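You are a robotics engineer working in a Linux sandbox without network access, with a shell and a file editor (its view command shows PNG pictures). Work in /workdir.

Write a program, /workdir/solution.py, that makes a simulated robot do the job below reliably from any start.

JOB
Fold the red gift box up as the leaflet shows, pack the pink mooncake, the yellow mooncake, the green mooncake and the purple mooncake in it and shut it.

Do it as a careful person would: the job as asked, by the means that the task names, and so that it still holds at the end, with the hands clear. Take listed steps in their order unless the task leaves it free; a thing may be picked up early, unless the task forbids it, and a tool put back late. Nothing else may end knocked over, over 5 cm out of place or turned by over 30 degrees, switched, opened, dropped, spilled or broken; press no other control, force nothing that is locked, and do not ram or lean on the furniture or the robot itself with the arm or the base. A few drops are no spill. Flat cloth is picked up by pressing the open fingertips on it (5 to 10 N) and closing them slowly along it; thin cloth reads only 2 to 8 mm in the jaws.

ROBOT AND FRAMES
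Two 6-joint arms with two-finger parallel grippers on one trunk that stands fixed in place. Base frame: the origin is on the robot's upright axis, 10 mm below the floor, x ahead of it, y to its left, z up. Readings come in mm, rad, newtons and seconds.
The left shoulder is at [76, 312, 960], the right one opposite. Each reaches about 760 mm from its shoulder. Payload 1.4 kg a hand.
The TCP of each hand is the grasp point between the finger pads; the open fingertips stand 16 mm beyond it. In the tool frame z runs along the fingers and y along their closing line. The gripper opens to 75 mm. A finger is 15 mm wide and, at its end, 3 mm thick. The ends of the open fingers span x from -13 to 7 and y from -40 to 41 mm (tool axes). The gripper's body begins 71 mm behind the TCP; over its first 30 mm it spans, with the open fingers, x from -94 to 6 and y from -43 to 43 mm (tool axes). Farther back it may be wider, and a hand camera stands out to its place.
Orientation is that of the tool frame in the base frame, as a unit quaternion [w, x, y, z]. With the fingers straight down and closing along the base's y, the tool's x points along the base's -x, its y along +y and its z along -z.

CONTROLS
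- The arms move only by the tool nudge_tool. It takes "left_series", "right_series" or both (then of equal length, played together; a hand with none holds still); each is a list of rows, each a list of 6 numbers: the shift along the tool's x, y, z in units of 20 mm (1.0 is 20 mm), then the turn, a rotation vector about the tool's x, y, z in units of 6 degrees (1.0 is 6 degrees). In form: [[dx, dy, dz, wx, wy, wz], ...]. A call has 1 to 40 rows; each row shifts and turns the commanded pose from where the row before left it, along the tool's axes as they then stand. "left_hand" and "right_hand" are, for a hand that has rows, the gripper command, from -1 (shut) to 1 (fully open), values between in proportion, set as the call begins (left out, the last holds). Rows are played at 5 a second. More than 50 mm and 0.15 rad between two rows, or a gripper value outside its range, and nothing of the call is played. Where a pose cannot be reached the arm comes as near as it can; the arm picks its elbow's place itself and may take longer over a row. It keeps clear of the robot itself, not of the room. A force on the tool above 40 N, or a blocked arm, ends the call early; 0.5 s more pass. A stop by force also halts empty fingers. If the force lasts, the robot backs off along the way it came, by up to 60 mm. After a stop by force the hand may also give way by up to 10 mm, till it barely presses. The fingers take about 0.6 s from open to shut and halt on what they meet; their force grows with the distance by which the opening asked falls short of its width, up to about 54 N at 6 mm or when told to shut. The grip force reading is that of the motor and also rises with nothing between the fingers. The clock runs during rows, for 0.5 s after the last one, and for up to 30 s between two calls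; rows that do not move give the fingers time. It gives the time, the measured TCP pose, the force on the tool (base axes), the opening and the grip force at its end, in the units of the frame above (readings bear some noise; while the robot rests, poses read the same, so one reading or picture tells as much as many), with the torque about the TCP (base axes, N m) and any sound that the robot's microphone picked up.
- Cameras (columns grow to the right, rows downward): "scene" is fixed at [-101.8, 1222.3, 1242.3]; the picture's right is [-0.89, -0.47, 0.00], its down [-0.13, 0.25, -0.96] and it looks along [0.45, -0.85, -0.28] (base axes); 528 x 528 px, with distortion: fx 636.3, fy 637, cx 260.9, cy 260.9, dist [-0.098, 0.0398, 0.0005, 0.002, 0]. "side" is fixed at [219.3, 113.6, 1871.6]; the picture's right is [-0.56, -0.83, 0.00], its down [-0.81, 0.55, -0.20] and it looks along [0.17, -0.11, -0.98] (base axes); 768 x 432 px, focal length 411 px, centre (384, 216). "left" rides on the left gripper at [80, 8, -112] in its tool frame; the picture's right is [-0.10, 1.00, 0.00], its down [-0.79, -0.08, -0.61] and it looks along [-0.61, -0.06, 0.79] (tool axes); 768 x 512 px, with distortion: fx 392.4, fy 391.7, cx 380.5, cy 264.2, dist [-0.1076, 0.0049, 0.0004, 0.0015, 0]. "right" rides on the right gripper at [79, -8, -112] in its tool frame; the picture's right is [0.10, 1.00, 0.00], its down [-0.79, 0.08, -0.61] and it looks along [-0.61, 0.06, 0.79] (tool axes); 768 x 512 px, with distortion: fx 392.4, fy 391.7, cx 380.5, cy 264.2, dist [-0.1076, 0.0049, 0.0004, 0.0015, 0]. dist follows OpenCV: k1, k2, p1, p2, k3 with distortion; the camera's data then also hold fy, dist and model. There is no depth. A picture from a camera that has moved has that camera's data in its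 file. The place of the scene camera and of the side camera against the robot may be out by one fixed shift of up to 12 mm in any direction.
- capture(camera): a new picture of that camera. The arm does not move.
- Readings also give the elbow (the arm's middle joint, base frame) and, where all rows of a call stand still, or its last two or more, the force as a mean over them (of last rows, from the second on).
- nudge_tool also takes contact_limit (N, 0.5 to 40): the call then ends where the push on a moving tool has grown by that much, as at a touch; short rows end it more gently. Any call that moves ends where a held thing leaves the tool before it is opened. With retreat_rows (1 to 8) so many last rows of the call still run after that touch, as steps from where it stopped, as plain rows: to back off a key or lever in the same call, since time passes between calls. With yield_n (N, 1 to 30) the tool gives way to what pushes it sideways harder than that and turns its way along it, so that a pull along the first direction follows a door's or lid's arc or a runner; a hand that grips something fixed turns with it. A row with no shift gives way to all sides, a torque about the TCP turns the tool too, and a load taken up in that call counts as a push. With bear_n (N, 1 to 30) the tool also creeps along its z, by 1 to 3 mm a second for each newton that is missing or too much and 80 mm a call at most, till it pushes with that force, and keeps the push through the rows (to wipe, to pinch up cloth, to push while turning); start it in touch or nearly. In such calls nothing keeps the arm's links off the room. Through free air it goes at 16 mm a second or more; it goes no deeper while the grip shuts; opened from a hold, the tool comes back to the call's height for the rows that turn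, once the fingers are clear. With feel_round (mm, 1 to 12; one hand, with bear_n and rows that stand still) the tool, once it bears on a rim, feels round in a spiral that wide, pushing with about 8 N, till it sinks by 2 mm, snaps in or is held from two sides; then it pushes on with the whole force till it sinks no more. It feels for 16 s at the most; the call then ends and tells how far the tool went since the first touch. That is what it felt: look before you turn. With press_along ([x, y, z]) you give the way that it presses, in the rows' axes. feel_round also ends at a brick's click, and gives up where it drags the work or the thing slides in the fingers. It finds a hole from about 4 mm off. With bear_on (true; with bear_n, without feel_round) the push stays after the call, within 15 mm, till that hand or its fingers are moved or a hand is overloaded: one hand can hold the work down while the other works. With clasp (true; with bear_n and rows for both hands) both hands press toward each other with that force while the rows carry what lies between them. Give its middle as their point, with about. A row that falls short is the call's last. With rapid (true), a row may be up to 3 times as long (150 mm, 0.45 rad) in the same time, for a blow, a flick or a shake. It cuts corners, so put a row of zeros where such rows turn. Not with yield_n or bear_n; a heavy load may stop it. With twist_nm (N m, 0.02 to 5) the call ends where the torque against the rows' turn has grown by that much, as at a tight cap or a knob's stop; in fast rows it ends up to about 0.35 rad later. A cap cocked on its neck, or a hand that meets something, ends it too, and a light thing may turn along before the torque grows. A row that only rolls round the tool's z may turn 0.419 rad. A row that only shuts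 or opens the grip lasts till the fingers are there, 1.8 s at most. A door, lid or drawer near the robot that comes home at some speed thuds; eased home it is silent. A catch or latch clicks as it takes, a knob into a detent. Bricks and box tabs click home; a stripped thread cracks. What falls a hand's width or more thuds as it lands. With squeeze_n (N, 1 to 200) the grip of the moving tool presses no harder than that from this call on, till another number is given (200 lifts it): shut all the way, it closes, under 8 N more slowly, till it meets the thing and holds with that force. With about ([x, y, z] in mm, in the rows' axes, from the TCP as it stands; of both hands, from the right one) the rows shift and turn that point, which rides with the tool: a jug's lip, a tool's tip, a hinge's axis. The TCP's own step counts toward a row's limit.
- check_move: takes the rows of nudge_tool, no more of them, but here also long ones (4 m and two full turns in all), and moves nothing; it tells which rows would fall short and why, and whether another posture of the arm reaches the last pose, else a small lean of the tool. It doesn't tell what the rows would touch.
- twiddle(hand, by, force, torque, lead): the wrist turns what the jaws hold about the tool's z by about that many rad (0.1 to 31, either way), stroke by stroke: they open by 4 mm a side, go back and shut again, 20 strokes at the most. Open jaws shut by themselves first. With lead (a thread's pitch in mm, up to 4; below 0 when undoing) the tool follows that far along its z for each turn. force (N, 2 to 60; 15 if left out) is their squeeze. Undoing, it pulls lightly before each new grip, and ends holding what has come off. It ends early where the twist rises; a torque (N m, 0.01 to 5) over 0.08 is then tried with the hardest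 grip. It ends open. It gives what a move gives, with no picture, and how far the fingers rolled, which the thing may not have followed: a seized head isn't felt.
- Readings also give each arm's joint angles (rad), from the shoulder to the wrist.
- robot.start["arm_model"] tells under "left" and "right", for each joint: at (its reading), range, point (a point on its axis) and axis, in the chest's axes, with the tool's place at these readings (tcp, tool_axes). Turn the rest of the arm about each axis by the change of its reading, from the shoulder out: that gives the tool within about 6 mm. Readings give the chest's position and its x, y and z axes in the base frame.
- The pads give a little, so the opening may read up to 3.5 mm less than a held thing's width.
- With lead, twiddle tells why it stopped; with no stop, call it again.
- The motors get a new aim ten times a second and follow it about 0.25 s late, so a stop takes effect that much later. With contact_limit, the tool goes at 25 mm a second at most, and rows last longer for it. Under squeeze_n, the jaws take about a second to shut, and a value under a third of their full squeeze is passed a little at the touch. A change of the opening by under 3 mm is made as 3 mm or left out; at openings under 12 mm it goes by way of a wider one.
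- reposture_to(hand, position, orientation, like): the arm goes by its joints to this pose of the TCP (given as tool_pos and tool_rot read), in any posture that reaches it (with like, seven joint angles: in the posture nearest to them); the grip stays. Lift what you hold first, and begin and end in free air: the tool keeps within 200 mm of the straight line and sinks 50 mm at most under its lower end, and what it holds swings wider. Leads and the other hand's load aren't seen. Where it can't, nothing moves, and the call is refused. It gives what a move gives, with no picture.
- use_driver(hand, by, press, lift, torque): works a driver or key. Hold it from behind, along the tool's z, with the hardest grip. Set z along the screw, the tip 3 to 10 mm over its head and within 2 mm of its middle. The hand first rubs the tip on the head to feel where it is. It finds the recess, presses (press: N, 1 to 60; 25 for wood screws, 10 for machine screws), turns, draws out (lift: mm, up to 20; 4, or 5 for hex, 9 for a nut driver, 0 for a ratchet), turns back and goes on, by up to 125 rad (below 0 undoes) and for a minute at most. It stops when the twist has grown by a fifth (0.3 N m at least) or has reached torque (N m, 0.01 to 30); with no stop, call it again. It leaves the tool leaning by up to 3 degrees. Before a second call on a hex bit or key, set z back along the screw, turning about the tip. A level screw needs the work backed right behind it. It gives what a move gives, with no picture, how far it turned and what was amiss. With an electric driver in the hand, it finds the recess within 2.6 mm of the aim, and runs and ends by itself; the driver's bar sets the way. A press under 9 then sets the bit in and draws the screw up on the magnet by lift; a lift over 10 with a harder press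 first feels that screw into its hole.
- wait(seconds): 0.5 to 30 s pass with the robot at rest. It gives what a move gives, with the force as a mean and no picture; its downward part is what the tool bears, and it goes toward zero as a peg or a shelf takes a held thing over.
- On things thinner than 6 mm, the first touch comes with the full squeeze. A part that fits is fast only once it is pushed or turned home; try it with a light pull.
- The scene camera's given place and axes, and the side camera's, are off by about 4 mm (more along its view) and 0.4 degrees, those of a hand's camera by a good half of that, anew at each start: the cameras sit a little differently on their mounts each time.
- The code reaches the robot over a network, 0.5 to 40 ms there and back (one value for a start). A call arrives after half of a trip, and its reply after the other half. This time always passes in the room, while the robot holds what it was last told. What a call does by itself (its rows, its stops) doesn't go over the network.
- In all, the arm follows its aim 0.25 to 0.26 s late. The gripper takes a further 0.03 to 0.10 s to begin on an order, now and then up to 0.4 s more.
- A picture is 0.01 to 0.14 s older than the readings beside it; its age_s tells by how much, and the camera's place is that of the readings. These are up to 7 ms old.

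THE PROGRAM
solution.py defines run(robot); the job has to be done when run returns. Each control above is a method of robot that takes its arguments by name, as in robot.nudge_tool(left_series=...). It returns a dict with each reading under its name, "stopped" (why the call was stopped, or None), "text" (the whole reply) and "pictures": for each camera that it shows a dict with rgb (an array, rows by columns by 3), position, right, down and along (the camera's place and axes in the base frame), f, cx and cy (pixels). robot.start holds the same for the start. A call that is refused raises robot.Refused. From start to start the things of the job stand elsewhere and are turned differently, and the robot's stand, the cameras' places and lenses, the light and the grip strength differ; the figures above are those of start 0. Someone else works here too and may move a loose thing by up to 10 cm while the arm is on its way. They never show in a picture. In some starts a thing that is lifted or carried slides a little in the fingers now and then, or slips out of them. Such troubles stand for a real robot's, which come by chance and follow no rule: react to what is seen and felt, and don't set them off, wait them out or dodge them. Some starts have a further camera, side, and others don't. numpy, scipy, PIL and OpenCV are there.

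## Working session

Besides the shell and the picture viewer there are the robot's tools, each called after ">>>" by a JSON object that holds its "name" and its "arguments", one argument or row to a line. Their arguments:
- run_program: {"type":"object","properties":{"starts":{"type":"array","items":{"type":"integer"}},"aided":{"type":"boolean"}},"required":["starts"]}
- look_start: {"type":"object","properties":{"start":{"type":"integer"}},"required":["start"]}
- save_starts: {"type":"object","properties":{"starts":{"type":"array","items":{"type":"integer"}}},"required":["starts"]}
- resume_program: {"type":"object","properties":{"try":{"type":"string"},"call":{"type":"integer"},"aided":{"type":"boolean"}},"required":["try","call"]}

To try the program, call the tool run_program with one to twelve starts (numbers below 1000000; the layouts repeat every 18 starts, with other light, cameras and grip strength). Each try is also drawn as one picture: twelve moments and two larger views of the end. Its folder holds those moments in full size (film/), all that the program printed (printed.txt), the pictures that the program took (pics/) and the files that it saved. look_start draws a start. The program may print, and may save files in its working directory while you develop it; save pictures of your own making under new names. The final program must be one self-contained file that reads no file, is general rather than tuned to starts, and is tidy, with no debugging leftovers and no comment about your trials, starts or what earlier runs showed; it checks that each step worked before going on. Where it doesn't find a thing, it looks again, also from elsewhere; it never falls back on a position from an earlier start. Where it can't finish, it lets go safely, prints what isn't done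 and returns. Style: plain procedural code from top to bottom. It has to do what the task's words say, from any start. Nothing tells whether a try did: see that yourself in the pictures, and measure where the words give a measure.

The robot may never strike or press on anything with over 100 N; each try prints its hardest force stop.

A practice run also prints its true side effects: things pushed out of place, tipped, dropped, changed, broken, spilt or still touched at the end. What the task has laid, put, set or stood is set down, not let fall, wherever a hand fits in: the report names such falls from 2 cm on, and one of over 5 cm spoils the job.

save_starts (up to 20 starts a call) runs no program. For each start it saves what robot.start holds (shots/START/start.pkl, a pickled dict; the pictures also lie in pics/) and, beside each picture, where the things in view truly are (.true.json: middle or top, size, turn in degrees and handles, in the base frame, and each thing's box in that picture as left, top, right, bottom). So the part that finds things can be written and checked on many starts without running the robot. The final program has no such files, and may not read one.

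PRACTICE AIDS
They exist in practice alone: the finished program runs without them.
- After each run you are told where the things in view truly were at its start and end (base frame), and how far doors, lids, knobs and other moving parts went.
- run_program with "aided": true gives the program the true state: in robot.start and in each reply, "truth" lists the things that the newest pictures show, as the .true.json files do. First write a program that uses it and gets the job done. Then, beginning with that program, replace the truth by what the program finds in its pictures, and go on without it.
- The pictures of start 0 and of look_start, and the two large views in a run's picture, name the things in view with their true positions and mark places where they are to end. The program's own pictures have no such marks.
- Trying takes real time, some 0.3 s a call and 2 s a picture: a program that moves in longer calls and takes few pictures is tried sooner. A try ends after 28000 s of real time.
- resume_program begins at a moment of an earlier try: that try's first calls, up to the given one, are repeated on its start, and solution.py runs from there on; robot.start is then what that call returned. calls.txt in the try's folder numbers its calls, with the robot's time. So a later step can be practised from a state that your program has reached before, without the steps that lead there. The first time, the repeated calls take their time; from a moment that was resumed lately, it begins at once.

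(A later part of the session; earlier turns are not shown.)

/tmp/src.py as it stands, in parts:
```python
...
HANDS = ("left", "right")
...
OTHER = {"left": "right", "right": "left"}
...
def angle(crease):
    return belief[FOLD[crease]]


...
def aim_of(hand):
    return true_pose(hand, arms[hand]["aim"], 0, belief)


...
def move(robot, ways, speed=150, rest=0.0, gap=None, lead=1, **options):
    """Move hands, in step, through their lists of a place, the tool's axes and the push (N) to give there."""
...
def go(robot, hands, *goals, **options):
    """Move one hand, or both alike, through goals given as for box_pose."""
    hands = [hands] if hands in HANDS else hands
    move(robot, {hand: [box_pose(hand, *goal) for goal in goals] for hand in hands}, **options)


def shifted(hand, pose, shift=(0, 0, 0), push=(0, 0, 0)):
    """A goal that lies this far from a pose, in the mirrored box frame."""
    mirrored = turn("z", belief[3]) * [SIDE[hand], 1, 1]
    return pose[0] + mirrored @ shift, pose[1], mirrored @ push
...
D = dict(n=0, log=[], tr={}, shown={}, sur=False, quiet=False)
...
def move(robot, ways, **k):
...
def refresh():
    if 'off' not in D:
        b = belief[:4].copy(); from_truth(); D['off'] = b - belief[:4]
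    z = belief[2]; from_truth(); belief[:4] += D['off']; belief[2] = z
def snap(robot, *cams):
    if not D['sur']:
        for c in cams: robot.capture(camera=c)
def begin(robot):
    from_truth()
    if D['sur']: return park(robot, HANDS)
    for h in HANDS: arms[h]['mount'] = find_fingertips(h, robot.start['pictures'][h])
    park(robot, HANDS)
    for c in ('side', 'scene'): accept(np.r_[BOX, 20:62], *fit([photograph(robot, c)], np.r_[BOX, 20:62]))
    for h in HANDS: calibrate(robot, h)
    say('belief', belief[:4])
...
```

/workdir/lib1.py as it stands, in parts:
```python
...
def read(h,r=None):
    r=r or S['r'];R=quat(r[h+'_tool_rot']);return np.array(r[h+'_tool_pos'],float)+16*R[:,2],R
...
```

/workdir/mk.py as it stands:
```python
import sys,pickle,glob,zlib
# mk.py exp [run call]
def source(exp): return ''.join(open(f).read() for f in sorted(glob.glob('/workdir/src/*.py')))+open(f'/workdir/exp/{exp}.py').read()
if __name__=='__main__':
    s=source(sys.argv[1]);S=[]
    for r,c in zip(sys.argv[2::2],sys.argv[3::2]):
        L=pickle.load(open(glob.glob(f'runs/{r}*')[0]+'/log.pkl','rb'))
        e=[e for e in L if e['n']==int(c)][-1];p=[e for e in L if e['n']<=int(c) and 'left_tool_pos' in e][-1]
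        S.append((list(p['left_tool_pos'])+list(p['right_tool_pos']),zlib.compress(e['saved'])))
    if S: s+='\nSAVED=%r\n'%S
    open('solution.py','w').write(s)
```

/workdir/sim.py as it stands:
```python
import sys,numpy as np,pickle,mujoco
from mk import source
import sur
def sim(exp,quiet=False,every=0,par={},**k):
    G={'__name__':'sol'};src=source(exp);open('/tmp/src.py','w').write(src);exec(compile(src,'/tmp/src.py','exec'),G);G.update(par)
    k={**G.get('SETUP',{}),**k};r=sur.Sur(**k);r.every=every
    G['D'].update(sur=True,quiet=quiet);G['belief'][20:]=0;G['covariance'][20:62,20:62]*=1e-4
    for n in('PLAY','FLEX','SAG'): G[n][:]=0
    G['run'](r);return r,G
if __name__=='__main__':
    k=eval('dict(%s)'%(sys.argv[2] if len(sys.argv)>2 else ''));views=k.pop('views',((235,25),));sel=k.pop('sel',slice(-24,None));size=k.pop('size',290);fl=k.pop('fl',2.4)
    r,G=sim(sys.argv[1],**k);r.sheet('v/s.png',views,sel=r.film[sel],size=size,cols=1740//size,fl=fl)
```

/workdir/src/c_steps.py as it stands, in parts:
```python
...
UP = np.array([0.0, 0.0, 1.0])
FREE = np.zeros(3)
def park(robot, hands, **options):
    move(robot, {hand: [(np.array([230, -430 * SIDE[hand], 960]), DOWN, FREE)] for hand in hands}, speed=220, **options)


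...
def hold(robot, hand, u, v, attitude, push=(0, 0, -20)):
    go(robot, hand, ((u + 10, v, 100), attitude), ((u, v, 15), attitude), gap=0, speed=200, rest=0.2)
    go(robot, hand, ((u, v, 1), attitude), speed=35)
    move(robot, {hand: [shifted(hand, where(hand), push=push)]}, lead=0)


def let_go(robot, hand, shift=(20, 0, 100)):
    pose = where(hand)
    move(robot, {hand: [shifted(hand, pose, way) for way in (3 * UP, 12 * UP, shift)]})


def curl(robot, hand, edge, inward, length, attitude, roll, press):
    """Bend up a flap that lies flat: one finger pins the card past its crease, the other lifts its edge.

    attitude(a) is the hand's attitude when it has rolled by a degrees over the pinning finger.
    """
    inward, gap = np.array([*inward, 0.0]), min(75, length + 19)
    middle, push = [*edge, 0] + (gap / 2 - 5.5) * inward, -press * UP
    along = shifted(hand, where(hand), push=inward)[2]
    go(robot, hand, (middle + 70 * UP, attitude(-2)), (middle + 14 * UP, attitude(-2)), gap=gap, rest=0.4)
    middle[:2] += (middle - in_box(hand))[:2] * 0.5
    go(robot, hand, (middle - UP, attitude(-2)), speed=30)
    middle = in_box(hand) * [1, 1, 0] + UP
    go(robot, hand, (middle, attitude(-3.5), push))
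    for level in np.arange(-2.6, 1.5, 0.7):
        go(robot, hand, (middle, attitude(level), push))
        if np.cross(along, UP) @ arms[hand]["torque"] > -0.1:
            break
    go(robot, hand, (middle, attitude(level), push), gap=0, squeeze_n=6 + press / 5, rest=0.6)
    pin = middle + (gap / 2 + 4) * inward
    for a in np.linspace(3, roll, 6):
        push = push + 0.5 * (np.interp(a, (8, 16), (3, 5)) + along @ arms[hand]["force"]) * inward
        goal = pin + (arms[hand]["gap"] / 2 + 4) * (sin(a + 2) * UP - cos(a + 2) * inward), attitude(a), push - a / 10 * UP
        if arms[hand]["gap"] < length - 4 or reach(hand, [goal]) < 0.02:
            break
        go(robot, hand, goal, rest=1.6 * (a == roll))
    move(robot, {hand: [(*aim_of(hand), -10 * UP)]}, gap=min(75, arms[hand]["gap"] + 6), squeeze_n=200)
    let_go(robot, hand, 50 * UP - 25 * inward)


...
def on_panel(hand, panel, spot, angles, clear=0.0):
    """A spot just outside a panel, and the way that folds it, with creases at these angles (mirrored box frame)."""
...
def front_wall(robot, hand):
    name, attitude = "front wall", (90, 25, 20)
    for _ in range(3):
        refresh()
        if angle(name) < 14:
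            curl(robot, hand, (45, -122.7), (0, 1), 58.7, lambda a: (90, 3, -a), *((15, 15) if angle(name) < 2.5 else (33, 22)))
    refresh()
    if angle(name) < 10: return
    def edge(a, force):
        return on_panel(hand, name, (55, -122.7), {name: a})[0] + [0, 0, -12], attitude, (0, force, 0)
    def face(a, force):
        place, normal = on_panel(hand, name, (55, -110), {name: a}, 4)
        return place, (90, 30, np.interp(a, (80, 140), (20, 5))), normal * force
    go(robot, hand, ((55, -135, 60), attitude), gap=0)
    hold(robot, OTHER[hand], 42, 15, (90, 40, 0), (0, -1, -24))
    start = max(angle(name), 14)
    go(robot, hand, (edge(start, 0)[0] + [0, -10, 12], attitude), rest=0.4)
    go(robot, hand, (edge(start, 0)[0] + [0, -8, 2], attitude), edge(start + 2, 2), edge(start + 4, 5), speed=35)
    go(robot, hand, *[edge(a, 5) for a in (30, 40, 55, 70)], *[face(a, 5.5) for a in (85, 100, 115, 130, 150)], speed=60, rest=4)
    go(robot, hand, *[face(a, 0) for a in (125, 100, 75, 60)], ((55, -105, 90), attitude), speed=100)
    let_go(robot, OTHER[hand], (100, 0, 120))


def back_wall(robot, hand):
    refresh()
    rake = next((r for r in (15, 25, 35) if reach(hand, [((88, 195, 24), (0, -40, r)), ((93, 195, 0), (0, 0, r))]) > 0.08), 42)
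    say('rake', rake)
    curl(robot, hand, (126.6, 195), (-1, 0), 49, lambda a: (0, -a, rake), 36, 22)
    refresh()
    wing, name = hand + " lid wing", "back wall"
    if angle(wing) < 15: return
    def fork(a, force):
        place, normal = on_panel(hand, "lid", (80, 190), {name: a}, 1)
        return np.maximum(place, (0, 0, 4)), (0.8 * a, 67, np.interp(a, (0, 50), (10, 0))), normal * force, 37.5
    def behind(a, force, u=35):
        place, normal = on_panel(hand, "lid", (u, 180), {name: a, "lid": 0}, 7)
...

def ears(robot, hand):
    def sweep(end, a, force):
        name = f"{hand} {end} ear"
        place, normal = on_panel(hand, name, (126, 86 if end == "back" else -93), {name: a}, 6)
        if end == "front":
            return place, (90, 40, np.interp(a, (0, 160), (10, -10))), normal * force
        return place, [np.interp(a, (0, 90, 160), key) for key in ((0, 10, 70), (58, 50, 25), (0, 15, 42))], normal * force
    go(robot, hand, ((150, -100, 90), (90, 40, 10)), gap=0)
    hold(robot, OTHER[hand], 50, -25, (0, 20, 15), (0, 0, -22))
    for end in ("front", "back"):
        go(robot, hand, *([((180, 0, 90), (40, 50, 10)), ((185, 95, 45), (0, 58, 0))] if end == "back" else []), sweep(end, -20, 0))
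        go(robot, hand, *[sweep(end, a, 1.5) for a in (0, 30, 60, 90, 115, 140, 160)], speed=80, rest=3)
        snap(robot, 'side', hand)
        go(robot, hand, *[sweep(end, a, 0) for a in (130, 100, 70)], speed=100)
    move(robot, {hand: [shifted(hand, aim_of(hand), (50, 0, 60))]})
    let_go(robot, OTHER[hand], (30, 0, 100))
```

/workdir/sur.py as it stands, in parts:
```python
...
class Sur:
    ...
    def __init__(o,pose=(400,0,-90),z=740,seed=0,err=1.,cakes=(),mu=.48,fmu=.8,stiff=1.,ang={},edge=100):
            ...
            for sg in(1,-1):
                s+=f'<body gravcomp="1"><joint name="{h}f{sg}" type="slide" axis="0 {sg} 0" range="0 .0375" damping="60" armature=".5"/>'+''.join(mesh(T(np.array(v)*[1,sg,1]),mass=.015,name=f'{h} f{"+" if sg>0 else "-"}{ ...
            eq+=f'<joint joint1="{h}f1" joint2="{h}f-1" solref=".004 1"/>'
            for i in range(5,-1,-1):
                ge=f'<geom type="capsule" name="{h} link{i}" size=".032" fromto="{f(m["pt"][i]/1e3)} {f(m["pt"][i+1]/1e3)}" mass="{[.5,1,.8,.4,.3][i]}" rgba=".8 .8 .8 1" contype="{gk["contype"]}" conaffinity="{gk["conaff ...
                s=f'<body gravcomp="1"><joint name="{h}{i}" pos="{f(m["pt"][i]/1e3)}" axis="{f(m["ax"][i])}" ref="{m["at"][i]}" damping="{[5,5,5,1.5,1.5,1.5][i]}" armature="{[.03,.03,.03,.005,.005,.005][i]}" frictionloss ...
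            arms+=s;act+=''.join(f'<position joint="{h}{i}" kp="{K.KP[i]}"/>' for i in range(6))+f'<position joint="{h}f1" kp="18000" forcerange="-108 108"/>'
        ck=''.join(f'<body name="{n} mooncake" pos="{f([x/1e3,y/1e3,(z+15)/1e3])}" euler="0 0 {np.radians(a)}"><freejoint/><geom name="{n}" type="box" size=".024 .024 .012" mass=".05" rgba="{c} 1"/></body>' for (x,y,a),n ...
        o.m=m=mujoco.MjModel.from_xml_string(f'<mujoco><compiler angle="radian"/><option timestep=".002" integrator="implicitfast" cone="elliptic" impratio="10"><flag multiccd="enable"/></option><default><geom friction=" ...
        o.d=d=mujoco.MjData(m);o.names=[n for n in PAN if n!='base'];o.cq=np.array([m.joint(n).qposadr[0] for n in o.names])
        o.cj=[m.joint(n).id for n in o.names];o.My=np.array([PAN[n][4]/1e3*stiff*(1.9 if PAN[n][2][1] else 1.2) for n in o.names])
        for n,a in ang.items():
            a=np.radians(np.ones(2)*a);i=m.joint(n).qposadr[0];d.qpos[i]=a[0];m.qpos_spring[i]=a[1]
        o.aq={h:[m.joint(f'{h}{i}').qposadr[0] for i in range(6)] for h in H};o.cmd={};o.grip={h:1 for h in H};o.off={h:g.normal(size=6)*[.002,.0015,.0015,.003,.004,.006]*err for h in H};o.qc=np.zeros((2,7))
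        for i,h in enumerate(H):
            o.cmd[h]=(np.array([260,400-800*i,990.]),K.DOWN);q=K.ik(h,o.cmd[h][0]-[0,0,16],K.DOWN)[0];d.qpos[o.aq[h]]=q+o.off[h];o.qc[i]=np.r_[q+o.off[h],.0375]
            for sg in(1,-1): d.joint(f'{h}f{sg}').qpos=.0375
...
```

>>> {"name": "resume_program", "arguments": {
  "try": "014_start2",
  "call": 39,
  "aided": true
}}

```text
start 2: the program ran to its end; ended at 205 s after 85 calls; force stops 0; side effects: none; picture: runs/033_start2/film.png
truly, at the start (base frame, mm): red gift box middle [308.0, 19.0, 747.0], turned -83.0 degrees; pink mooncake middle [507.0, -232.0, 758.0], turned -104.0 degrees; red gift box inside top [312.0, 19.0, 749.0], turned -83.0 degrees; yellow mooncake middle [612.0, -121.0, 758.0], turned -147.0 degrees; green mooncake middle [393.0, 332.0, 758.0], turned -173.0 degrees; purple mooncake middle [520.0, 343.0, 758.0], turned 131.0 degrees; red gift box right wall top middle [326.0, -130.0, 747.0], turned to 0.0 degrees (shut 90.0, open 0.0); red gift box right outer wall middle [322.0, -98.0, 747.0], turned to 0.0 degrees (shut 90.0, open 0.0); red gift box right inner wall middle [330.0, -161.0, 747.0], turned to 0.0 degrees (shut 90.0, open 0.0); red gift box left inner wall middle [285.0, 199.0, 747.0], turned to 0.0 degrees (shut 90.0, open 0.0); red gift box left wall top middle [289.0, 168.0, 747.0], turned to 0.0 degrees (shut 90.0, open 0.0); red gift box right front ear middle [231.0, -105.0, 747.0], turned to -0.0 degrees (shut 90.0, open 0.0); red gift box left back ear middle [385.0, 143.0, 747.0], turned to 0.0 degrees (shut 90.0, open 0.0); red gift box left outer wall middle [293.0, 136.0, 747.0], turned to 0.0 degrees (shut 90.0, open 0.0); red gift box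 right back ear middle [413.0, -82.0, 747.0], turned to 0.0 degrees (shut 90.0, open 0.0); red gift box front wall middle [216.0, 7.0, 747.0], turned to 0.0 degrees (shut 90.0, open 0.0)
truly, at the end (base frame, mm): red gift box middle [388.0, -2.0, 747.0], turned -87.0 degrees; pink mooncake middle [507.0, -232.0, 758.0], turned -104.0 degrees; red gift box inside top [392.0, -2.0, 749.0], turned -87.0 degrees; yellow mooncake middle [612.0, -121.0, 758.0], turned -147.0 degrees; green mooncake middle [393.0, 332.0, 758.0], turned -173.0 degrees; purple mooncake middle [520.0, 343.0, 758.0], turned 131.0 degrees; red gift box left inner wall middle [379.0, 180.0, 747.0], turned to 0.0 degrees (shut 90.0, open 0.0); red gift box right inner wall middle [396.0, -183.0, 748.0], turned to -0.0 degrees (shut 90.0, open 0.0); red gift box left wall top middle [380.0, 148.0, 747.0], turned to 0.1 degrees (shut 90.0, open 0.0); red gift box left front ear middle [291.0, 107.0, 749.0], turned to 0.0 degrees (shut 90.0, open 0.0); red gift box right front ear middle [302.0, -120.0, 750.0], turned to 1.1 degrees (shut 90.0, open 0.0); red gift box right wall top middle [395.0, -152.0, 748.0], turned to 0.9 degrees (shut 90.0, open 0.0); red gift box left outer wall middle [382.0, 115.0, 747.0], turned to 0.0 degrees (shut 90.0, open 0.0); red gift box left lid wing middle [472.0, 100.0, 867.0], turned to 17.4 degrees (shut 90.0, open 0.0); red gift box right outer wall middle [393.0, -119.0, 747.0], turned to 0.1 degrees (shut 90.0, open 0.0); red gift box left back ear middle [455.0, 115.0, 774.0], turned to -0.7 degrees (shut 90.0, open 0.0)
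truly, parts that move: red gift box right wall top turns from 90 (shut) to 0 (open) degrees: 0 at the start, 0 to 1.6 on the way, 0.9 at the end; red gift box right outer wall turns from 90 (shut) to 0 (open) degrees: 0 at the start, -0.1 to 0.1 on the way, 0.1 at the end; red gift box right inner wall turns from 90 (shut) to 0 (open) degrees: 0 at the start, 0 to 0 on the way, -0 at the end; red gift box left inner wall turns from 90 (shut) to 0 (open) degrees: 0 at the start, 0 to 0 on the way, 0 at the end; red gift box left wall top turns from 90 (shut) to 0 (open) degrees: 0 at the start, 0 to 0.1 on the way, 0.1 at the end; red gift box right front ear turns from 90 (shut) to 0 (open) degrees: -0 at the start, -0 to 1.3 on the way, 1.1 at the end; red gift box left back ear turns from 90 (shut) to 0 (open) degrees: 0 at the start, -0.7 to 0.1 on the way, -0.7 at the end; red gift box left outer wall turns from 90 (shut) to 0 (open) degrees: 0 at the start, 0 to 0 on the way, 0 at the end
```

```bash
cd /workdir && ./o - "hold|let_go|park"
```

```text
== runs/033_start2
rake 25
40 curl l(98 195 14)e(0 -2 -2)F(0 1 1)g67.8/0 GM=393,332,758/-173 PM=507,-232,758/-104 PM=520,343,758/131 RGB=308,19,747/-83 YM=612,-121,758/-147 
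41 curl l(98 196 -1)e(-1 0 2)F(0 0 1)g67.8/0  
42 curl l(97 195 1)e(5 -8 -9)F(-5 3 16)g67.4/0  
43 curl l(97 195 1)e(2 -4 -7)F(0 2 20)g67.4/0  
44 curl l(97 195 1)e(2 -5 -7)F(2 0 20)g62.8/11  
45 curl l(95 195 4)e(2 -4 -8)F(3 2 20)g62.8/10 LLW=4 
46 curl l(94 195 8)e(1 -4 -9)F(4 2 21)g62.2/8 LLW=13 
47 curl l(93 195 12)e(0 -3 -10)F(5 1 21)g59.8/11 LLW=22 
48 curl l(90 195 15)e(0 -2 -11)F(5 1 23)g59.0/6 LLW=29 
49 curl l(88 195 18)e(-1 -2 -12)F(5 2 22)g57.4/9 LLW=38 
50 curl l(85 195 21)e(-1 -1 -14)F(4 2 22)g55.2/7 LLW=46 
51 curl l(85 195 21)e(3 0 -8)F(3 0 7)g60.6/0 LLW=20 
53 back_wa l(145 190 85)e(4 1 -7)F(0 -2 0)  
57 back_wa l(135 190 49)e(0 -1 -1)F(1 1 0)  
58 back_wa l(65 190 38)e(4 0 -2)F(2 1 1) BW=2 LLW=24 
61 back_wa l(77 6 131)e(2 -6 -4)F(0 5 -2) BW=101 L=5 
64 back_wa l(69 122 124)e(1 2 -3)F(-1 -2 0) BW=51 L=2 LLW=22 
65 back_wa l(149 106 144)e(0 6 -6)F(0 -2 0) BW=43 
67 back_wa l(150 161 65)e(1 0 -3)F(-1 -3 1)  
71 back_wa l(35 -33 65)e(0 -3 0)F(1 2 4) BW=139 L=18 LLW=17 RBE=-7 RWT=2 TF=-2 
74 back_wa l(170 110 108)e(0 7 -2)F(0 -2 0) BW=77 L=8 RBE=-1 
78 drag l(108 6 16)e(2 -5 -4)F(0 0 2) r(108 -6 16)e(2 -2 -2)F(1 0 1)  
79 drag l(108 6 2)e(2 -4 -1)F(0 0 5) r(108 -6 2)e(2 -3 -1)F(0 2 4)  
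80 drag l(74 104 2)e(5 -8 -2)F(3 -6 10) r(139 69 2)e(4 0 -2)F(1 -5 11) BW=72 RGB=387,-3,747/-87 
81 drag l(74 104 122)e(-2 7 1)F(-1 1 -2) r(139 69 122)e(-1 8 3)F(0 0 0) L=6 TF=1 
84 curl r(45 -91 14)e(-1 -2 -3)F(0 1 1)  
85 curl r(45 -90 -1)e(-2 -2 2)F(0 -1 4)  
86 curl r(43 -92 1)e(0 -2 -2)F(-2 3 13)  
87 curl r(43 -92 1)e(-2 -1 -2)F(0 0 14)  
88 curl r(43 -92 1)e(-2 0 -2)F(0 -1 14)g66.0/8  
89 curl r(43 -87 4)e(-1 -3 -3)F(0 -5 16)g66.0/8 FW=6 
90 curl r(43 -87 6)e(-1 -3 -3)F(1 -4 14)g65.8/6 FW=9 
91 curl r(43 -87 7)e(-1 -3 -3)F(0 -4 15)g65.6/6 FW=11 
92 curl r(43 -86 9)e(-2 -3 -4)F(0 -4 15)g65.6/5 FW=14 
93 curl r(43 -86 10)e(-2 0 -6)F(0 -2 13)g51.0/0 FW=1 
94 curl r(43 -86 10)e(-2 -1 -4)F(-1 -2 10)g56.8/0  
96 curl r(45 -91 14)e(1 0 -1)F(0 1 1)  
97 curl r(45 -91 -1)e(1 0 2)F(1 -1 2)  
98 curl r(45 -91 1)e(1 -2 -2)F(-1 4 14)  
99 curl r(45 -91 1)e(-2 -1 -2)F(0 0 15)  
100 curl r(45 -91 1)e(-2 0 -2)F(0 -4 14)  
101 curl r(45 -91 1)e(-2 2 -2)F(0 -2 16)g67.6/9  
102 curl r(45 -87 4)e(-1 -1 -3)F(0 -5 15)g67.4/9 FW=6 
103 curl r(45 -87 6)e(-1 -1 -3)F(0 -5 14)g67.2/8 FW=9 
104 curl r(45 -86 7)e(-1 -1 -4)F(1 -3 14)g67.2/7 FW=12 
105 curl r(45 -86 9)e(-1 -1 -4)F(0 -3 15)g67.0/6 FW=15 
106 curl r(45 -86 10)e(-2 4 -6)F(0 0 13)g49.2/0 FW=2 
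107 curl r(45 -86 11)e(-1 1 -5)F(1 -1 10)g55.0/0  
109 curl r(45 -91 14)e(2 0 -2)F(0 1 0)  
110 curl r(44 -91 -1)e(1 1 2)F(0 0 5)  
111 curl r(45 -89 1)e(0 -2 -2)F(-2 4 13)  
112 curl r(45 -89 1)e(-2 -1 -2)F(0 0 15)  
113 curl r(45 -89 1)e(-2 -1 -2)F(0 -4 14)  
114 curl r(45 -89 1)e(-2 1 -2)F(1 -2 15)g68.6/9  
115 curl r(45 -86 4)e(-1 -1 -3)F(0 -4 15)g68.4/8 FW=8 
116 curl r(45 -86 6)e(-1 -2 -3)F(-1 -3 14)g68.2/8 FW=10 
117 curl r(45 -85 8)e(-1 -1 -3)F(-1 -4 15)g68.0/6 FW=13 
118 curl r(45 -85 9)e(-2 -1 -4)F(-1 -3 15)g68.0/6 FW=15 
119 curl r(45 -85 11)e(-2 -2 -5)F(0 -3 15)g63.4/8  
120 curl r(45 -82 11)e(-1 -3 -5)F(-1 -6 15)g63.2/8 FW=20 
121 curl r(45 -82 12)e(-1 -6 -3)F(-1 -2 11)g68.8/0 FW=4 
END t=0 BW=72 FW=4 GM=393,332,758/-173 L=6 LBE=-1 LLW=17 PM=507,-232,758/-104 PM=520,343,758/131 RBE=-1 RFE=1 RGB=388,-2,747/-87 RWT=1 TF=1 YM=612,-121,758/-147
```

```bash
cd /workdir && python3 - <<'E'
s=open('src/c_steps.py').read()
s=s.replace("attitude, roll, press):","attitude, roll, squeeze):").replace("inward, -press * UP\n","inward, -(6 + 1.1 * squeeze) * UP\n").replace("squeeze_n=6 + press / 5","squeeze_n=squeeze")
s=s.replace("for a in np.linspace(3, roll, 6):","for a in np.linspace(3, roll, int(roll / 7) + 1):")
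s=s.replace("*((15, 15) if angle(name) < 2.5 else (33, 22)))","*((12, 10) if angle(name) < 1 else (35, 15)))").replace("(0, -a, rake), 36, 22)","(0, -a, rake), 36, 12)")
s=s.replace("(126, 86 if","(120, 86 if").replace("sweep(end, a, 1.5)","sweep(end, a, 1.2)")
open('src/c_steps.py','w').write(s)
E
cat > exp/h1.py <<'E'
def main(robot):
    D['split']=('front_wall','ears')
    front_wall(robot,'right');park(robot,HANDS);snap(robot,'side');refresh()
    if min(angle('front wall'),angle('back wall'))>55:
        ears(robot,'right');park(robot,HANDS);snap(robot,'side');refresh()
E
python3 mk.py h1 033 83 014_start6 39 014_start16 39; python3 sim.py h2 "sel=slice(-14,-2),ang={'front wall':72,'back wall':72}" | cut -c1-170| tail -15
```

```text
18 move r(185 95 45)e(1 1 -1)F(-1 1 1)  
19 move r(116 87 17)e(12 10 3)F(4 1 2) RBE=-11 Rf0~RBE
20 move r(120 77 20)e(4 1 1)F(0 0 1) RBE=0 RGB=394,13,741/-85 Rf0~RBE
21 move r(118 59 26)e(-3 -8 2)F(0 0 -1)  
22 move r(108 45 31)e(-4 -6 2)F(0 -1 0)  
23 move r(91 38 33)e(-4 -3 3)F(0 0 -1)  
24 move r(76 38 33)e(-5 1 4)F(0 0 0)  
25 move r(62 45 31)e(-5 4 6)F(1 1 0)  
26 move r(55 54 28)e(-4 5 4)F(0 0 0) RGB=396,17,741/-83 
27 move r(67 42 32)e(2 0 -1)F(1 0 -1)  
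28 move r(85 37 33)e(1 2 -1)F(1 1 0)  
29 move r(103 42 32)e(1 2 -1)F(1 0 0)  
30 ears r(153 42 92)e(0 2 1)F(0 -1 1)  
31 let_go l(89 -27 101)e(-1 1 1)F(1 0 0) RGB=396,20,741/-82 
END t=45 BW=71 FW=72 RFE=86 RGB=396,20,741/-82
```

>>> {"name": "resume_program", "arguments": {
  "try": "033_start2",
  "call": 83,
  "aided": true
}}

```text
start 2: the program ran to its end; ended at 268 s after 83 calls; force stops 0; side effects: none; picture: runs/034_start2/film.png
truly, at the start (base frame, mm): red gift box middle [308.0, 19.0, 747.0], turned -83.0 degrees; pink mooncake middle [507.0, -232.0, 758.0], turned -104.0 degrees; red gift box inside top [312.0, 19.0, 749.0], turned -83.0 degrees; yellow mooncake middle [612.0, -121.0, 758.0], turned -147.0 degrees; green mooncake middle [393.0, 332.0, 758.0], turned -173.0 degrees; purple mooncake middle [520.0, 343.0, 758.0], turned 131.0 degrees; red gift box right wall top middle [326.0, -130.0, 747.0], turned to 0.0 degrees (shut 90.0, open 0.0); red gift box right outer wall middle [322.0, -98.0, 747.0], turned to 0.0 degrees (shut 90.0, open 0.0); red gift box right inner wall middle [330.0, -161.0, 747.0], turned to 0.0 degrees (shut 90.0, open 0.0); red gift box left inner wall middle [285.0, 199.0, 747.0], turned to 0.0 degrees (shut 90.0, open 0.0); red gift box left wall top middle [289.0, 168.0, 747.0], turned to 0.0 degrees (shut 90.0, open 0.0); red gift box right front ear middle [231.0, -105.0, 747.0], turned to -0.0 degrees (shut 90.0, open 0.0); red gift box left back ear middle [385.0, 143.0, 747.0], turned to 0.0 degrees (shut 90.0, open 0.0); red gift box left outer wall middle [293.0, 136.0, 747.0], turned to 0.0 degrees (shut 90.0, open 0.0); red gift box right back ear middle [413.0, -82.0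, 747.0], turned to 0.0 degrees (shut 90.0, open 0.0); red gift box front wall middle [216.0, 7.0, 747.0], turned to 0.0 degrees (shut 90.0, open 0.0)
truly, at the end (base frame, mm): red gift box middle [397.0, 5.0, 747.0], turned -78.0 degrees; pink mooncake middle [507.0, -232.0, 758.0], turned -104.0 degrees; red gift box inside top [401.0, 6.0, 749.0], turned -78.0 degrees; yellow mooncake middle [612.0, -121.0, 758.0], turned -147.0 degrees; green mooncake middle [393.0, 332.0, 758.0], turned -173.0 degrees; purple mooncake middle [520.0, 343.0, 758.0], turned 131.0 degrees; red gift box left inner wall middle [359.0, 183.0, 748.0], turned to 0.0 degrees (shut 90.0, open 0.0); red gift box left wall top middle [365.0, 152.0, 748.0], turned to 0.1 degrees (shut 90.0, open 0.0); red gift box left front ear middle [305.0, 102.0, 775.0], turned to -0.6 degrees (shut 90.0, open 0.0); red gift box right front ear middle [353.0, -120.0, 775.0], turned to 0.3 degrees (shut 90.0, open 0.0); red gift box right inner wall middle [435.0, -172.0, 748.0], turned to -0.0 degrees (shut 90.0, open 0.0); red gift box left outer wall middle [372.0, 120.0, 748.0], turned to 0.3 degrees (shut 90.0, open 0.0); red gift box left lid wing middle [475.0, 122.0, 864.0], turned to 17.5 degrees (shut 90.0, open 0.0); red gift box left back ear middle [447.0, 132.0, 773.0], turned to -0.7 degrees (shut 90.0, open 0.0); red gift box right wall top middle [428.0, -141.0, 747.0], turned to 1.0 degrees (shut 90.0, open 0.0); red gift box right outer wall middle [421.0, -109.0, 747.0], turned to 0.0 degrees (shut 90.0, open 0.0)
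truly, parts that move: red gift box right wall top turns from 90 (shut) to 0 (open) degrees: 0 at the start, 0 to 1.6 on the way, 1 at the end; red gift box right outer wall turns from 90 (shut) to 0 (open) degrees: 0 at the start, -1.8 to 0.1 on the way, 0 at the end; red gift box right inner wall turns from 90 (shut) to 0 (open) degrees: 0 at the start, 0 to 0 on the way, -0 at the end; red gift box left inner wall turns from 90 (shut) to 0 (open) degrees: 0 at the start, 0 to 0 on the way, 0 at the end; red gift box left wall top turns from 90 (shut) to 0 (open) degrees: 0 at the start, 0 to 0.1 on the way, 0.1 at the end; red gift box right front ear turns from 90 (shut) to 0 (open) degrees: -0 at the start, -9.3 to 12.8 on the way, 0.3 at the end; red gift box left back ear turns from 90 (shut) to 0 (open) degrees: 0 at the start, -0.7 to 0.1 on the way, -0.7 at the end; red gift box left outer wall turns from 90 (shut) to 0 (open) degrees: 0 at the start, 0 to 0.5 on the way, 0.3 at the end
```

```bash
cd /workdir && ./o - "hold|park"
```

```text
== runs/034_start2
84 curl r(45 -91 14)e(-1 -2 -3)F(-1 0 1) BW=73 GM=393,332,758/-173 L=6 LLW=17 PM=507,-232,758/-104 PM=520,343,758/131 RGB=388,-3,747/-87 YM=612,-121,758/-147 
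85 curl r(45 -90 -1)e(-2 -2 2)F(0 -2 3)  
86 curl r(44 -92 1)e(-1 -3 -2)F(-2 4 15)  
87 curl r(44 -92 1)e(-2 -1 -2)F(1 -2 17)  
88 curl r(44 -92 1)e(-2 0 -2)F(-1 -1 15)g66.0/6  
89 curl r(44 -87 4)e(-2 -3 -2)F(-1 -5 16)g64.2/12 FW=6 
90 curl r(44 -86 10)e(-2 -3 -4)F(0 -5 17)g63.6/9 FW=17 
91 curl r(44 -86 10)e(-1 -6 -2)F(0 -3 9)g69.2/0 FW=2 
92 let_go r(43 -116 58)e(0 1 -1)F(-2 2 0)g69.6/0  
93 curl r(45 -91 14)e(2 -1 -2)F(1 0 0)  
94 curl r(44 -90 -1)e(1 -1 2)F(1 0 3)  
95 curl r(45 -91 1)e(0 -4 -3)F(-1 4 21)  
96 curl r(45 -91 1)e(-2 -2 -2)F(-1 -3 22)  
97 curl r(45 -91 1)e(-2 -1 -2)F(-1 -2 21)g67.4/11 RGB=384,-3,747/-87 
98 curl r(45 -87 4)e(-1 -3 -4)F(-2 -5 23)g67.2/9 FW=7 
99 curl r(45 -86 8)e(-2 -2 -4)F(-1 -5 23)g66.8/14 FW=15 
100 curl r(45 -85 12)e(-1 -1 -6)F(-1 -4 24)g66.2/10 FW=22 
101 curl r(45 -83 16)e(-1 -1 -7)F(0 -4 22)g64.8/10 FW=30 
102 curl r(45 -80 20)e(-1 -3 -10)F(0 -5 22)g60.4/9 FW=37 
103 curl r(45 -76 22)e(0 -7 -12)F(0 -5 22)g54.2/15 BW=68 FW=41 
104 curl r(45 -77 22)e(0 -10 -7)F(1 -4 7)g59.6/0 FW=17 
105 let_go r(45 -111 64)e(0 0 -2)F(-2 2 1)g60.2/0  
106 front_w r(55 -135 60)e(6 -9 -5)F(0 2 0)  
110 front_w r(55 -130 18)e(1 -2 -2)F(0 -1 1)  
111 move r(55 -128 8)e(2 -2 -2)F(-1 -1 2)  
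112 move r(55 -120 8)e(-1 0 0)F(1 -4 2)  
113 move r(55 -119 10)e(1 2 0)F(1 -5 -1)  
114 move r(55 -115 19)e(1 1 0)F(1 -6 -2) FW=28 
115 move r(55 -109 27)e(1 0 -1)F(0 -5 -2) FW=36 
116 move r(55 -98 37)e(4 -2 -3)F(1 -6 -3) FW=45 RGB=388,-3,747/-86 
117 move r(55 -84 44)e(5 -5 -4)F(2 -8 2) FW=55 
118 move r(55 -72 47)e(7 4 0)F(0 -4 -1) FW=75 RGB=393,-3,747/-83 
119 move r(55 -60 47)e(4 13 2)F(1 -5 1) FW=97 
120 move r(55 -48 45)e(3 13 2)F(1 -6 2) FW=111 
121 move r(55 -38 39)e(1 13 1)F(0 -4 3) FW=127 
122 move r(55 -26 28)e(1 9 5)F(2 -4 8) FW=139 LFE=-9 RFE=-9 
123 move r(55 -41 41)e(0 -3 -1)F(-1 1 0) FW=107 LFE=-1 RFE=-1 
124 move r(55 -60 47)e(3 -8 -4)F(-1 1 -2) FW=80 
125 move r(55 -80 45)e(3 -6 -4)F(-2 1 -1)  
126 move r(55 -91 39)e(2 -1 0)F(-1 1 -1)  
127 move r(55 -105 90)e(-7 5 4)F(0 1 -1)  
128 let_go l(151 12 115)e(-1 6 -1)F(0 -1 0)  
131 ears r(150 -100 90)e(2 -4 -3)F(1 1 1)  
135 ears r(116 -87 26)e(2 -10 -3)F(1 0 1)  
136 move r(120 -75 29)e(-1 8 2)F(-1 -2 1) FW=83 RFE=6 
137 move r(118 -58 32)e(0 2 -1)F(-1 -3 0) FW=95 RFE=11 
138 move r(108 -43 35)e(3 -10 -4)F(2 -4 1) FW=99 RFE=13 
139 move r(91 -35 36)e(6 -19 -6)F(3 -4 1) FW=102 
140 move r(76 -36 36)e(10 -18 -5)F(3 -5 2) FW=106 ROW=-2 
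141 move r(62 -43 35)e(6 -17 -3)F(3 -4 2) FW=104 
142 move r(55 -52 33)e(6 -17 -2)F(3 -5 2) FW=100 RFE=11 ROW=0 
145 move r(67 -40 35)e(0 -20 -3)F(-1 1 -1) FW=106 
146 move r(85 -35 36)e(-5 -21 -2)F(-2 -1 1)  
147 move r(103 -39 35)e(-3 -17 -3)F(-1 0 0) FW=101 RFE=7 
148 move r(180 0 90)e(1 0 -2)F(0 -1 0) FW=79 RFE=0 
149 move r(185 95 45)e(0 1 2)F(-2 -4 2)  
150 move r(116 88 15)e(16 -1 -4)F(3 3 -2) RBE=-9 RGB=397,4,747/-78 
151 move r(120 78 19)e(-1 -6 -6)F(0 4 -1) RBE=-1 
152 move r(118 61 26)e(-4 -11 3)F(1 2 -1) L=3 
153 move r(108 47 32)e(-6 -12 1)F(1 2 0)  
154 move r(91 40 35)e(-5 -9 0)F(0 1 -2)  
155 move r(76 41 34)e(-6 -3 0)F(0 3 -1) L=6 
156 move r(62 47 32)e(-6 -1 0)F(0 2 -1)  
157 move r(55 56 28)e(-2 4 4)F(1 1 1)  
160 move r(67 44 33)e(2 1 0)F(1 -2 0)  
161 move r(85 40 35)e(2 2 -2)F(1 -2 0)  
162 move r(103 44 33)e(2 4 -1)F(-1 -3 1)  
163 ears r(153 44 93)e(1 7 -1)F(-1 1 0)  
164 let_go l(91 -29 96)e(-4 5 2)F(0 0 -2) L=2 
END t=0 BW=66 FW=79 GM=393,332,758/-173 L=2 LBE=-1 LFE=-1 LLW=18 PM=507,-232,758/-104 PM=520,343,758/131 RBE=-1 RGB=397,5,747/-78 RWT=1 TF=1 YM=612,-121,758/-147
```

```bash
cd /workdir
python3 - <<'E'
s=open('src/c_steps.py').read()
s=s[:s.index("def ears(")]+'''def ears(robot, hand):
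    def sweep(end, a, force):
        name = f"{hand} {end} ear"
        place, normal = on_panel(hand, name, (127, 73 if end == "back" else -73), {name: a}, 6)
        turned = np.interp(a, (50, 120), (0, 1)) * (end == "back")
        return np.maximum(place, (0, -200, 8)), (40 * turned, 52 - 7 * turned, 15 * turned), normal * force
    go(robot, hand, ((160, -105, 90), (0, 52, 0)), gap=0)
    hold(robot, OTHER[hand], 45, -25, (0, 12, 15), (0, 0, -24))
    for end in ("front", "back"):
        s = 1 if end == "back" else -1
        go(robot, hand, *[((175, 0, 60), (0, 52, 0))][:s > 0], ((170, s * 92, 30), (0, 52, 0)), ((150, s * 92, 14), (0, 52, 0)), rest=0.2)
        go(robot, hand, sweep(end, -25, 0), *[sweep(end, a, 1.5) for a in (0, 30, 60, 90, 110, 128)], speed=60, rest=2)
        snap(robot, 'side', hand)
        go(robot, hand, *[sweep(end, a, 0) for a in (100, 70, 45)], speed=100)
    move(robot, {hand: [shifted(hand, aim_of(hand), (50, 0, 60))]})
    let_go(robot, OTHER[hand], (10, 0, 110))


def outer_wall(robot, hand):
    name = hand + " outer wall"
    curl(robot, hand, (210.3, 0), (-1, 0), 62, lambda a: (0, -a, 5), 40, 11)
    refresh()
    def fork(a, force):
        place, normal = on_panel(hand, name, (150, -15), {name: a}, 2)
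        return np.maximum(place, (0, -99, 3)), (0, np.interp(a, (0, 90), (67, 55)), 0), normal * force, 37.5
    go(robot, hand, ((235, -15, 40), (0, 67, 0), FREE, 37.5), gap=75)
    hold(robot, OTHER[hand], 20, -25, (0, 12, 15), (0, 0, -24))
    go(robot, hand, ((230, -15, 14), (0, 67, 0), FREE, 37.5), rest=.4)
    go(robot, hand, ((220, -15, 2), (0, 67, 0), FREE, 37.5), fork(0, 0), speed=35)
    go(robot, hand, *[fork(a, 3.5) for a in (5, 15, 30, 45, 60, 75, 90, 100)], speed=60, rest=2)
    snap(robot, 'side', hand)
    go(robot, hand, fork(70, 0), fork(35, 0), ((230, -15, 40), (0, 60, 0), FREE, 37.5))


def inner_wall(robot, hand):
    def tip(u, z, lean, push=FREE):
        return (u, -22, z), (0, lean, 8), push, -27
    go(robot, hand, tip(195, 70, 55), gap=52)
    go(robot, hand, tip(160, 60, 55), tip(125, 85, 45, (-1.5, 0, .5)), tip(92, 95, 30, (-2.5, 0, 0)), tip(72, 93, 20, (-3.5, 0, -1.5)),
       tip(55, 81, 12, (-2, 0, -3)), tip(47, 62, 5, (0, 0, -4)), tip(49, 42, 0, (0, 0, -4)), tip(56, 24, 0, (0, 0, -4)), speed=60)
    snap(robot, 'side', hand)
    let_go(robot, OTHER[hand], (10, 0, 110))
    for gap in (40, 25, 15, 0):
        go(robot, hand, ((85, -22, 22), (0, 0, 8), (0, 0, -2)), gap=gap, rest=0.6)
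    snap(robot, 'side', hand)
    go(robot, hand, ((85, -22, 22), (0, 0, 8)), gap=40, rest=0.6)
    go(robot, hand, ((85, -22, 130), (0, 10, 8)))
'''
open('src/c_steps.py','w').write(s)
s=open('sur.py').read()
s=s.replace('impratio="10"','impratio="10" noslip_iterations="3"')
open('sur.py','w').write(s)
E
cat > exp/h2.py <<'E'
SETUP=dict(pose=(390,0,-90),ang={'front wall':76,'back wall':68,'left lid wing':18})
def main(robot):
    if D['sur']: begin(robot)
    D['split']=('ears',)
    for h in ('right','left'):
        refresh();ears(robot,h);park(robot,HANDS);snap(robot,'side');D['split']=()
    refresh()
    if min(angle(f'right {e} ear') for e in('front','back'))<40: return
    D['split']=('outer_wall','inner_wall')
    outer_wall(robot,'right');refresh();inner_wall(robot,'right');park(robot,HANDS);snap(robot,'side')
E
python3 sim.py h2 "sel=slice(-20,-2)" | cut -c1-150| grep -Ev "hold|park|curl"
```

```text
2 ears r(160 -105 90)e(1 -3 -2)F(1 1 1)  
6 move r(170 -92 30)e(0 1 0)F(0 0 0)  
7 move r(150 -92 14)e(0 -2 -1)F(0 -1 0)  
8 move r(121 -89 8)e(8 -2 -3)F(9 -1 4) RFE=7 Rf1~RFE
9 move r(127 -72 9)e(3 9 -1)F(15 3 5) RFE=21 RGB=390,3,741/-89 Rf1~RFE Rf0~RFE
10 move r(124 -51 14)e(1 8 0)F(2 1 1) RFE=38 Rf0~RFE Rf1~RFE
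11 move r(111 -34 18)e(0 4 0)F(1 -1 0) RFE=56 Rf0~RFE
12 move r(91 -26 20)e(0 3 1)F(1 0 1) RFE=82 Rf0~RFE
13 move r(77 -26 20)e(0 3 1)F(2 0 1) RFE=102 RGB=391,5,741/-88 Rf0~RFE
14 move r(64 -31 19)e(0 2 -1)F(1 1 1) RFE=122 Rf0~RFE
15 move r(84 -25 20)e(2 3 -1)F(0 1 1) RFE=87 Rf0~RFE
16 move r(105 -30 19)e(0 -1 0)F(0 -1 0) RFE=67 Rf0~RFE
17 move r(119 -42 16)e(0 -1 0)F(1 -1 0)  
18 move r(175 0 60)e(0 2 -1)F(-1 1 1)  
19 move r(170 92 30)e(1 1 -1)F(0 0 0)  
20 move r(150 92 14)e(0 -2 -3)F(0 0 1)  
21 move r(121 89 8)e(1 0 0)F(1 0 -1) RBE=2 Rf0~RBE Rf1~RBE
22 move r(127 73 8)e(2 -2 1)F(0 0 0) BW=69 RBE=14 Rf1~RBE Rf0~RBE
23 move r(124 53 16)e(0 -1 1)F(1 1 0) RBE=34 Rf0~RBE
24 move r(111 37 23)e(-2 -4 3)F(1 0 1) RBE=60 Rf0~RBE
25 move r(91 29 26)e(-2 -4 3)F(2 0 1) RBE=82 Rf0~RBE
26 move r(77 29 26)e(-3 -3 3)F(1 -1 1) BW=67 RBE=99 Rf0~RBE
27 move r(64 34 24)e(0 3 2)F(2 -1 1) RBE=110 RGB=392,8,741/-87 Rf0~RBE
28 move r(84 29 26)e(3 7 0)F(1 1 0) BW=70 RBE=80 Rf0~RBE
29 move r(105 33 24)e(1 2 -1)F(1 0 0) BW=67 RBE=62 Rf0~RBE
30 move r(119 44 19)e(0 1 -1)F(0 -1 1)  Rf0~RBE
31 ears r(169 44 79)e(0 2 1)F(0 0 0)  
32 let_go l(63 -28 111)e(-1 1 1)F(0 0 0)  
34 ears l(160 -105 90)e(1 -2 -1)F(0 0 0)  
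38 ears l(150 -92 14)e(0 -1 0)F(0 0 0)  
39 ears l(64 -31 19)e(0 2 0)F(2 1 1) LFE=121 Lf1~LFE Lf0~LFE
40 ears l(119 -42 16)e(0 1 1)F(0 0 0) LFE=66 Lf0~LFE
41 ears l(150 92 14)e(0 -8 -4)F(0 1 0)  
42 ears l(64 34 24)e(1 4 2)F(1 -1 0) LBE=108 RGB=398,2,741/-90 Lf1~LBE Lf0~LBE Lbody0~LLW Lf3~LLW
43 ears l(119 44 19)e(0 1 -1)F(0 0 -1) LBE=59 Lf0~LBE Lf3~LLW
44 ears l(169 44 79)e(0 2 0)F(0 0 -1)  
45 let_go r(61 -27 113)e(-1 2 1)F(1 0 0)  
55 let_go r(225 -3 57)e(0 2 1)F(0 0 0)g61.9/0  Rf0~RIW
56 outer_w r(220 -15 75)e(1 1 -1)F(0 0 0)  
60 outer_w r(215 -15 49)e(0 -1 -2)F(1 0 0)  
61 move r(205 -15 37)e(0 -2 -2)F(0 0 0)  
62 move r(135 -15 38)e(0 -1 1)F(0 0 0) RGB=400,29,741/-91 
63 move r(135 -15 39)e(-2 0 9)F(1 0 1)  
64 move r(133 -15 49)e(-5 0 14)F(0 1 -1)  
65 move r(126 -15 64)e(-7 -2 16)F(-1 0 0)  
66 move r(115 -15 76)e(-8 -2 15)F(-1 0 0)  
67 move r(102 -15 86)e(-9 -1 14)F(-1 0 0)  
68 move r(86 -15 92)e(-9 0 12)F(1 1 1)  
69 move r(69 -15 93)e(-9 0 8)F(0 1 1)  
70 move r(58 -15 93)e(-7 -1 4)F(0 0 0) RGB=399,32,741/-91 
71 move r(91 -15 90)e(0 -1 -2)F(0 0 0)  
72 move r(123 -15 68)e(0 -1 -2)F(1 0 -1)  
73 move r(211 -15 72)e(-1 2 0)F(0 0 0)  
74 inner_w r(210 -22 48)e(0 -2 1)F(0 0 1)g52.0/0  
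75 move r(175 -22 38)e(0 -2 -1)F(2 0 0)g52.0/0  
76 move r(144 -22 66)e(-6 1 7)F(0 0 -1)g52.0/0  
77 move r(115 -22 82)e(-12 2 8)F(0 0 0)g52.0/0  
78 move r(97 -22 84)e(-16 1 4)F(0 -1 0)g52.0/0  
79 move r(81 -22 75)e(-7 -2 -4)F(1 0 0)g52.0/0  
80 move r(74 -22 60)e(3 -4 -9)F(-1 0 0)g51.9/0 RFE=59 Rf0~RFE
81 move r(76 -22 42)e(1 -3 -8)F(-1 0 0)g51.9/0 RFE=57 Rf0~RFE Rf1~RFE
82 move r(83 -22 24)e(2 -1 -8)F(-1 1 1)g51.9/0 RFE=45 Rf1~RFE Rf2~RFE
83 let_go l(34 -28 111)e(-1 1 0)F(0 0 0) RFE=50 Rf2~RFE Rf3~RFE
84 inner_w r(85 -22 22)e(4 0 -7)F(0 0 2)g40.0/0 RFE=56 RGB=394,29,741/-94 Rf2~RFE Rf3~RFE
85 inner_w r(85 -22 22)e(5 -1 -8)F(1 0 -1)g25.0/0 RFE=66 RGB=391,29,741/-95 Rf2~RFE Rf3~RFE
86 inner_w r(85 -22 22)e(5 -1 -8)F(0 0 -1)g15.0/0  Rf2~RFE
87 inner_w r(85 -22 22)e(5 -1 -8)F(0 0 0)  
88 inner_w r(85 -22 22)e(5 -1 -8)F(0 0 -1)g40.0/0 RBE=58 RFE=62 Rf3~RFE Rf2~RFE Rf1~RFE Rf3~RBE Rf0~RFE
89 inner_w r(85 -22 130)e(0 2 1)F(0 0 1)g40.0/0 RBE=61 RFE=67 Rf0~RFE Rf1~RFE Rf3~RBE
END t=135 BW=67 FW=76 LBE=59 LFE=66 LLW=18 RBE=61 RFE=67 RGB=390,29,741/-95
```

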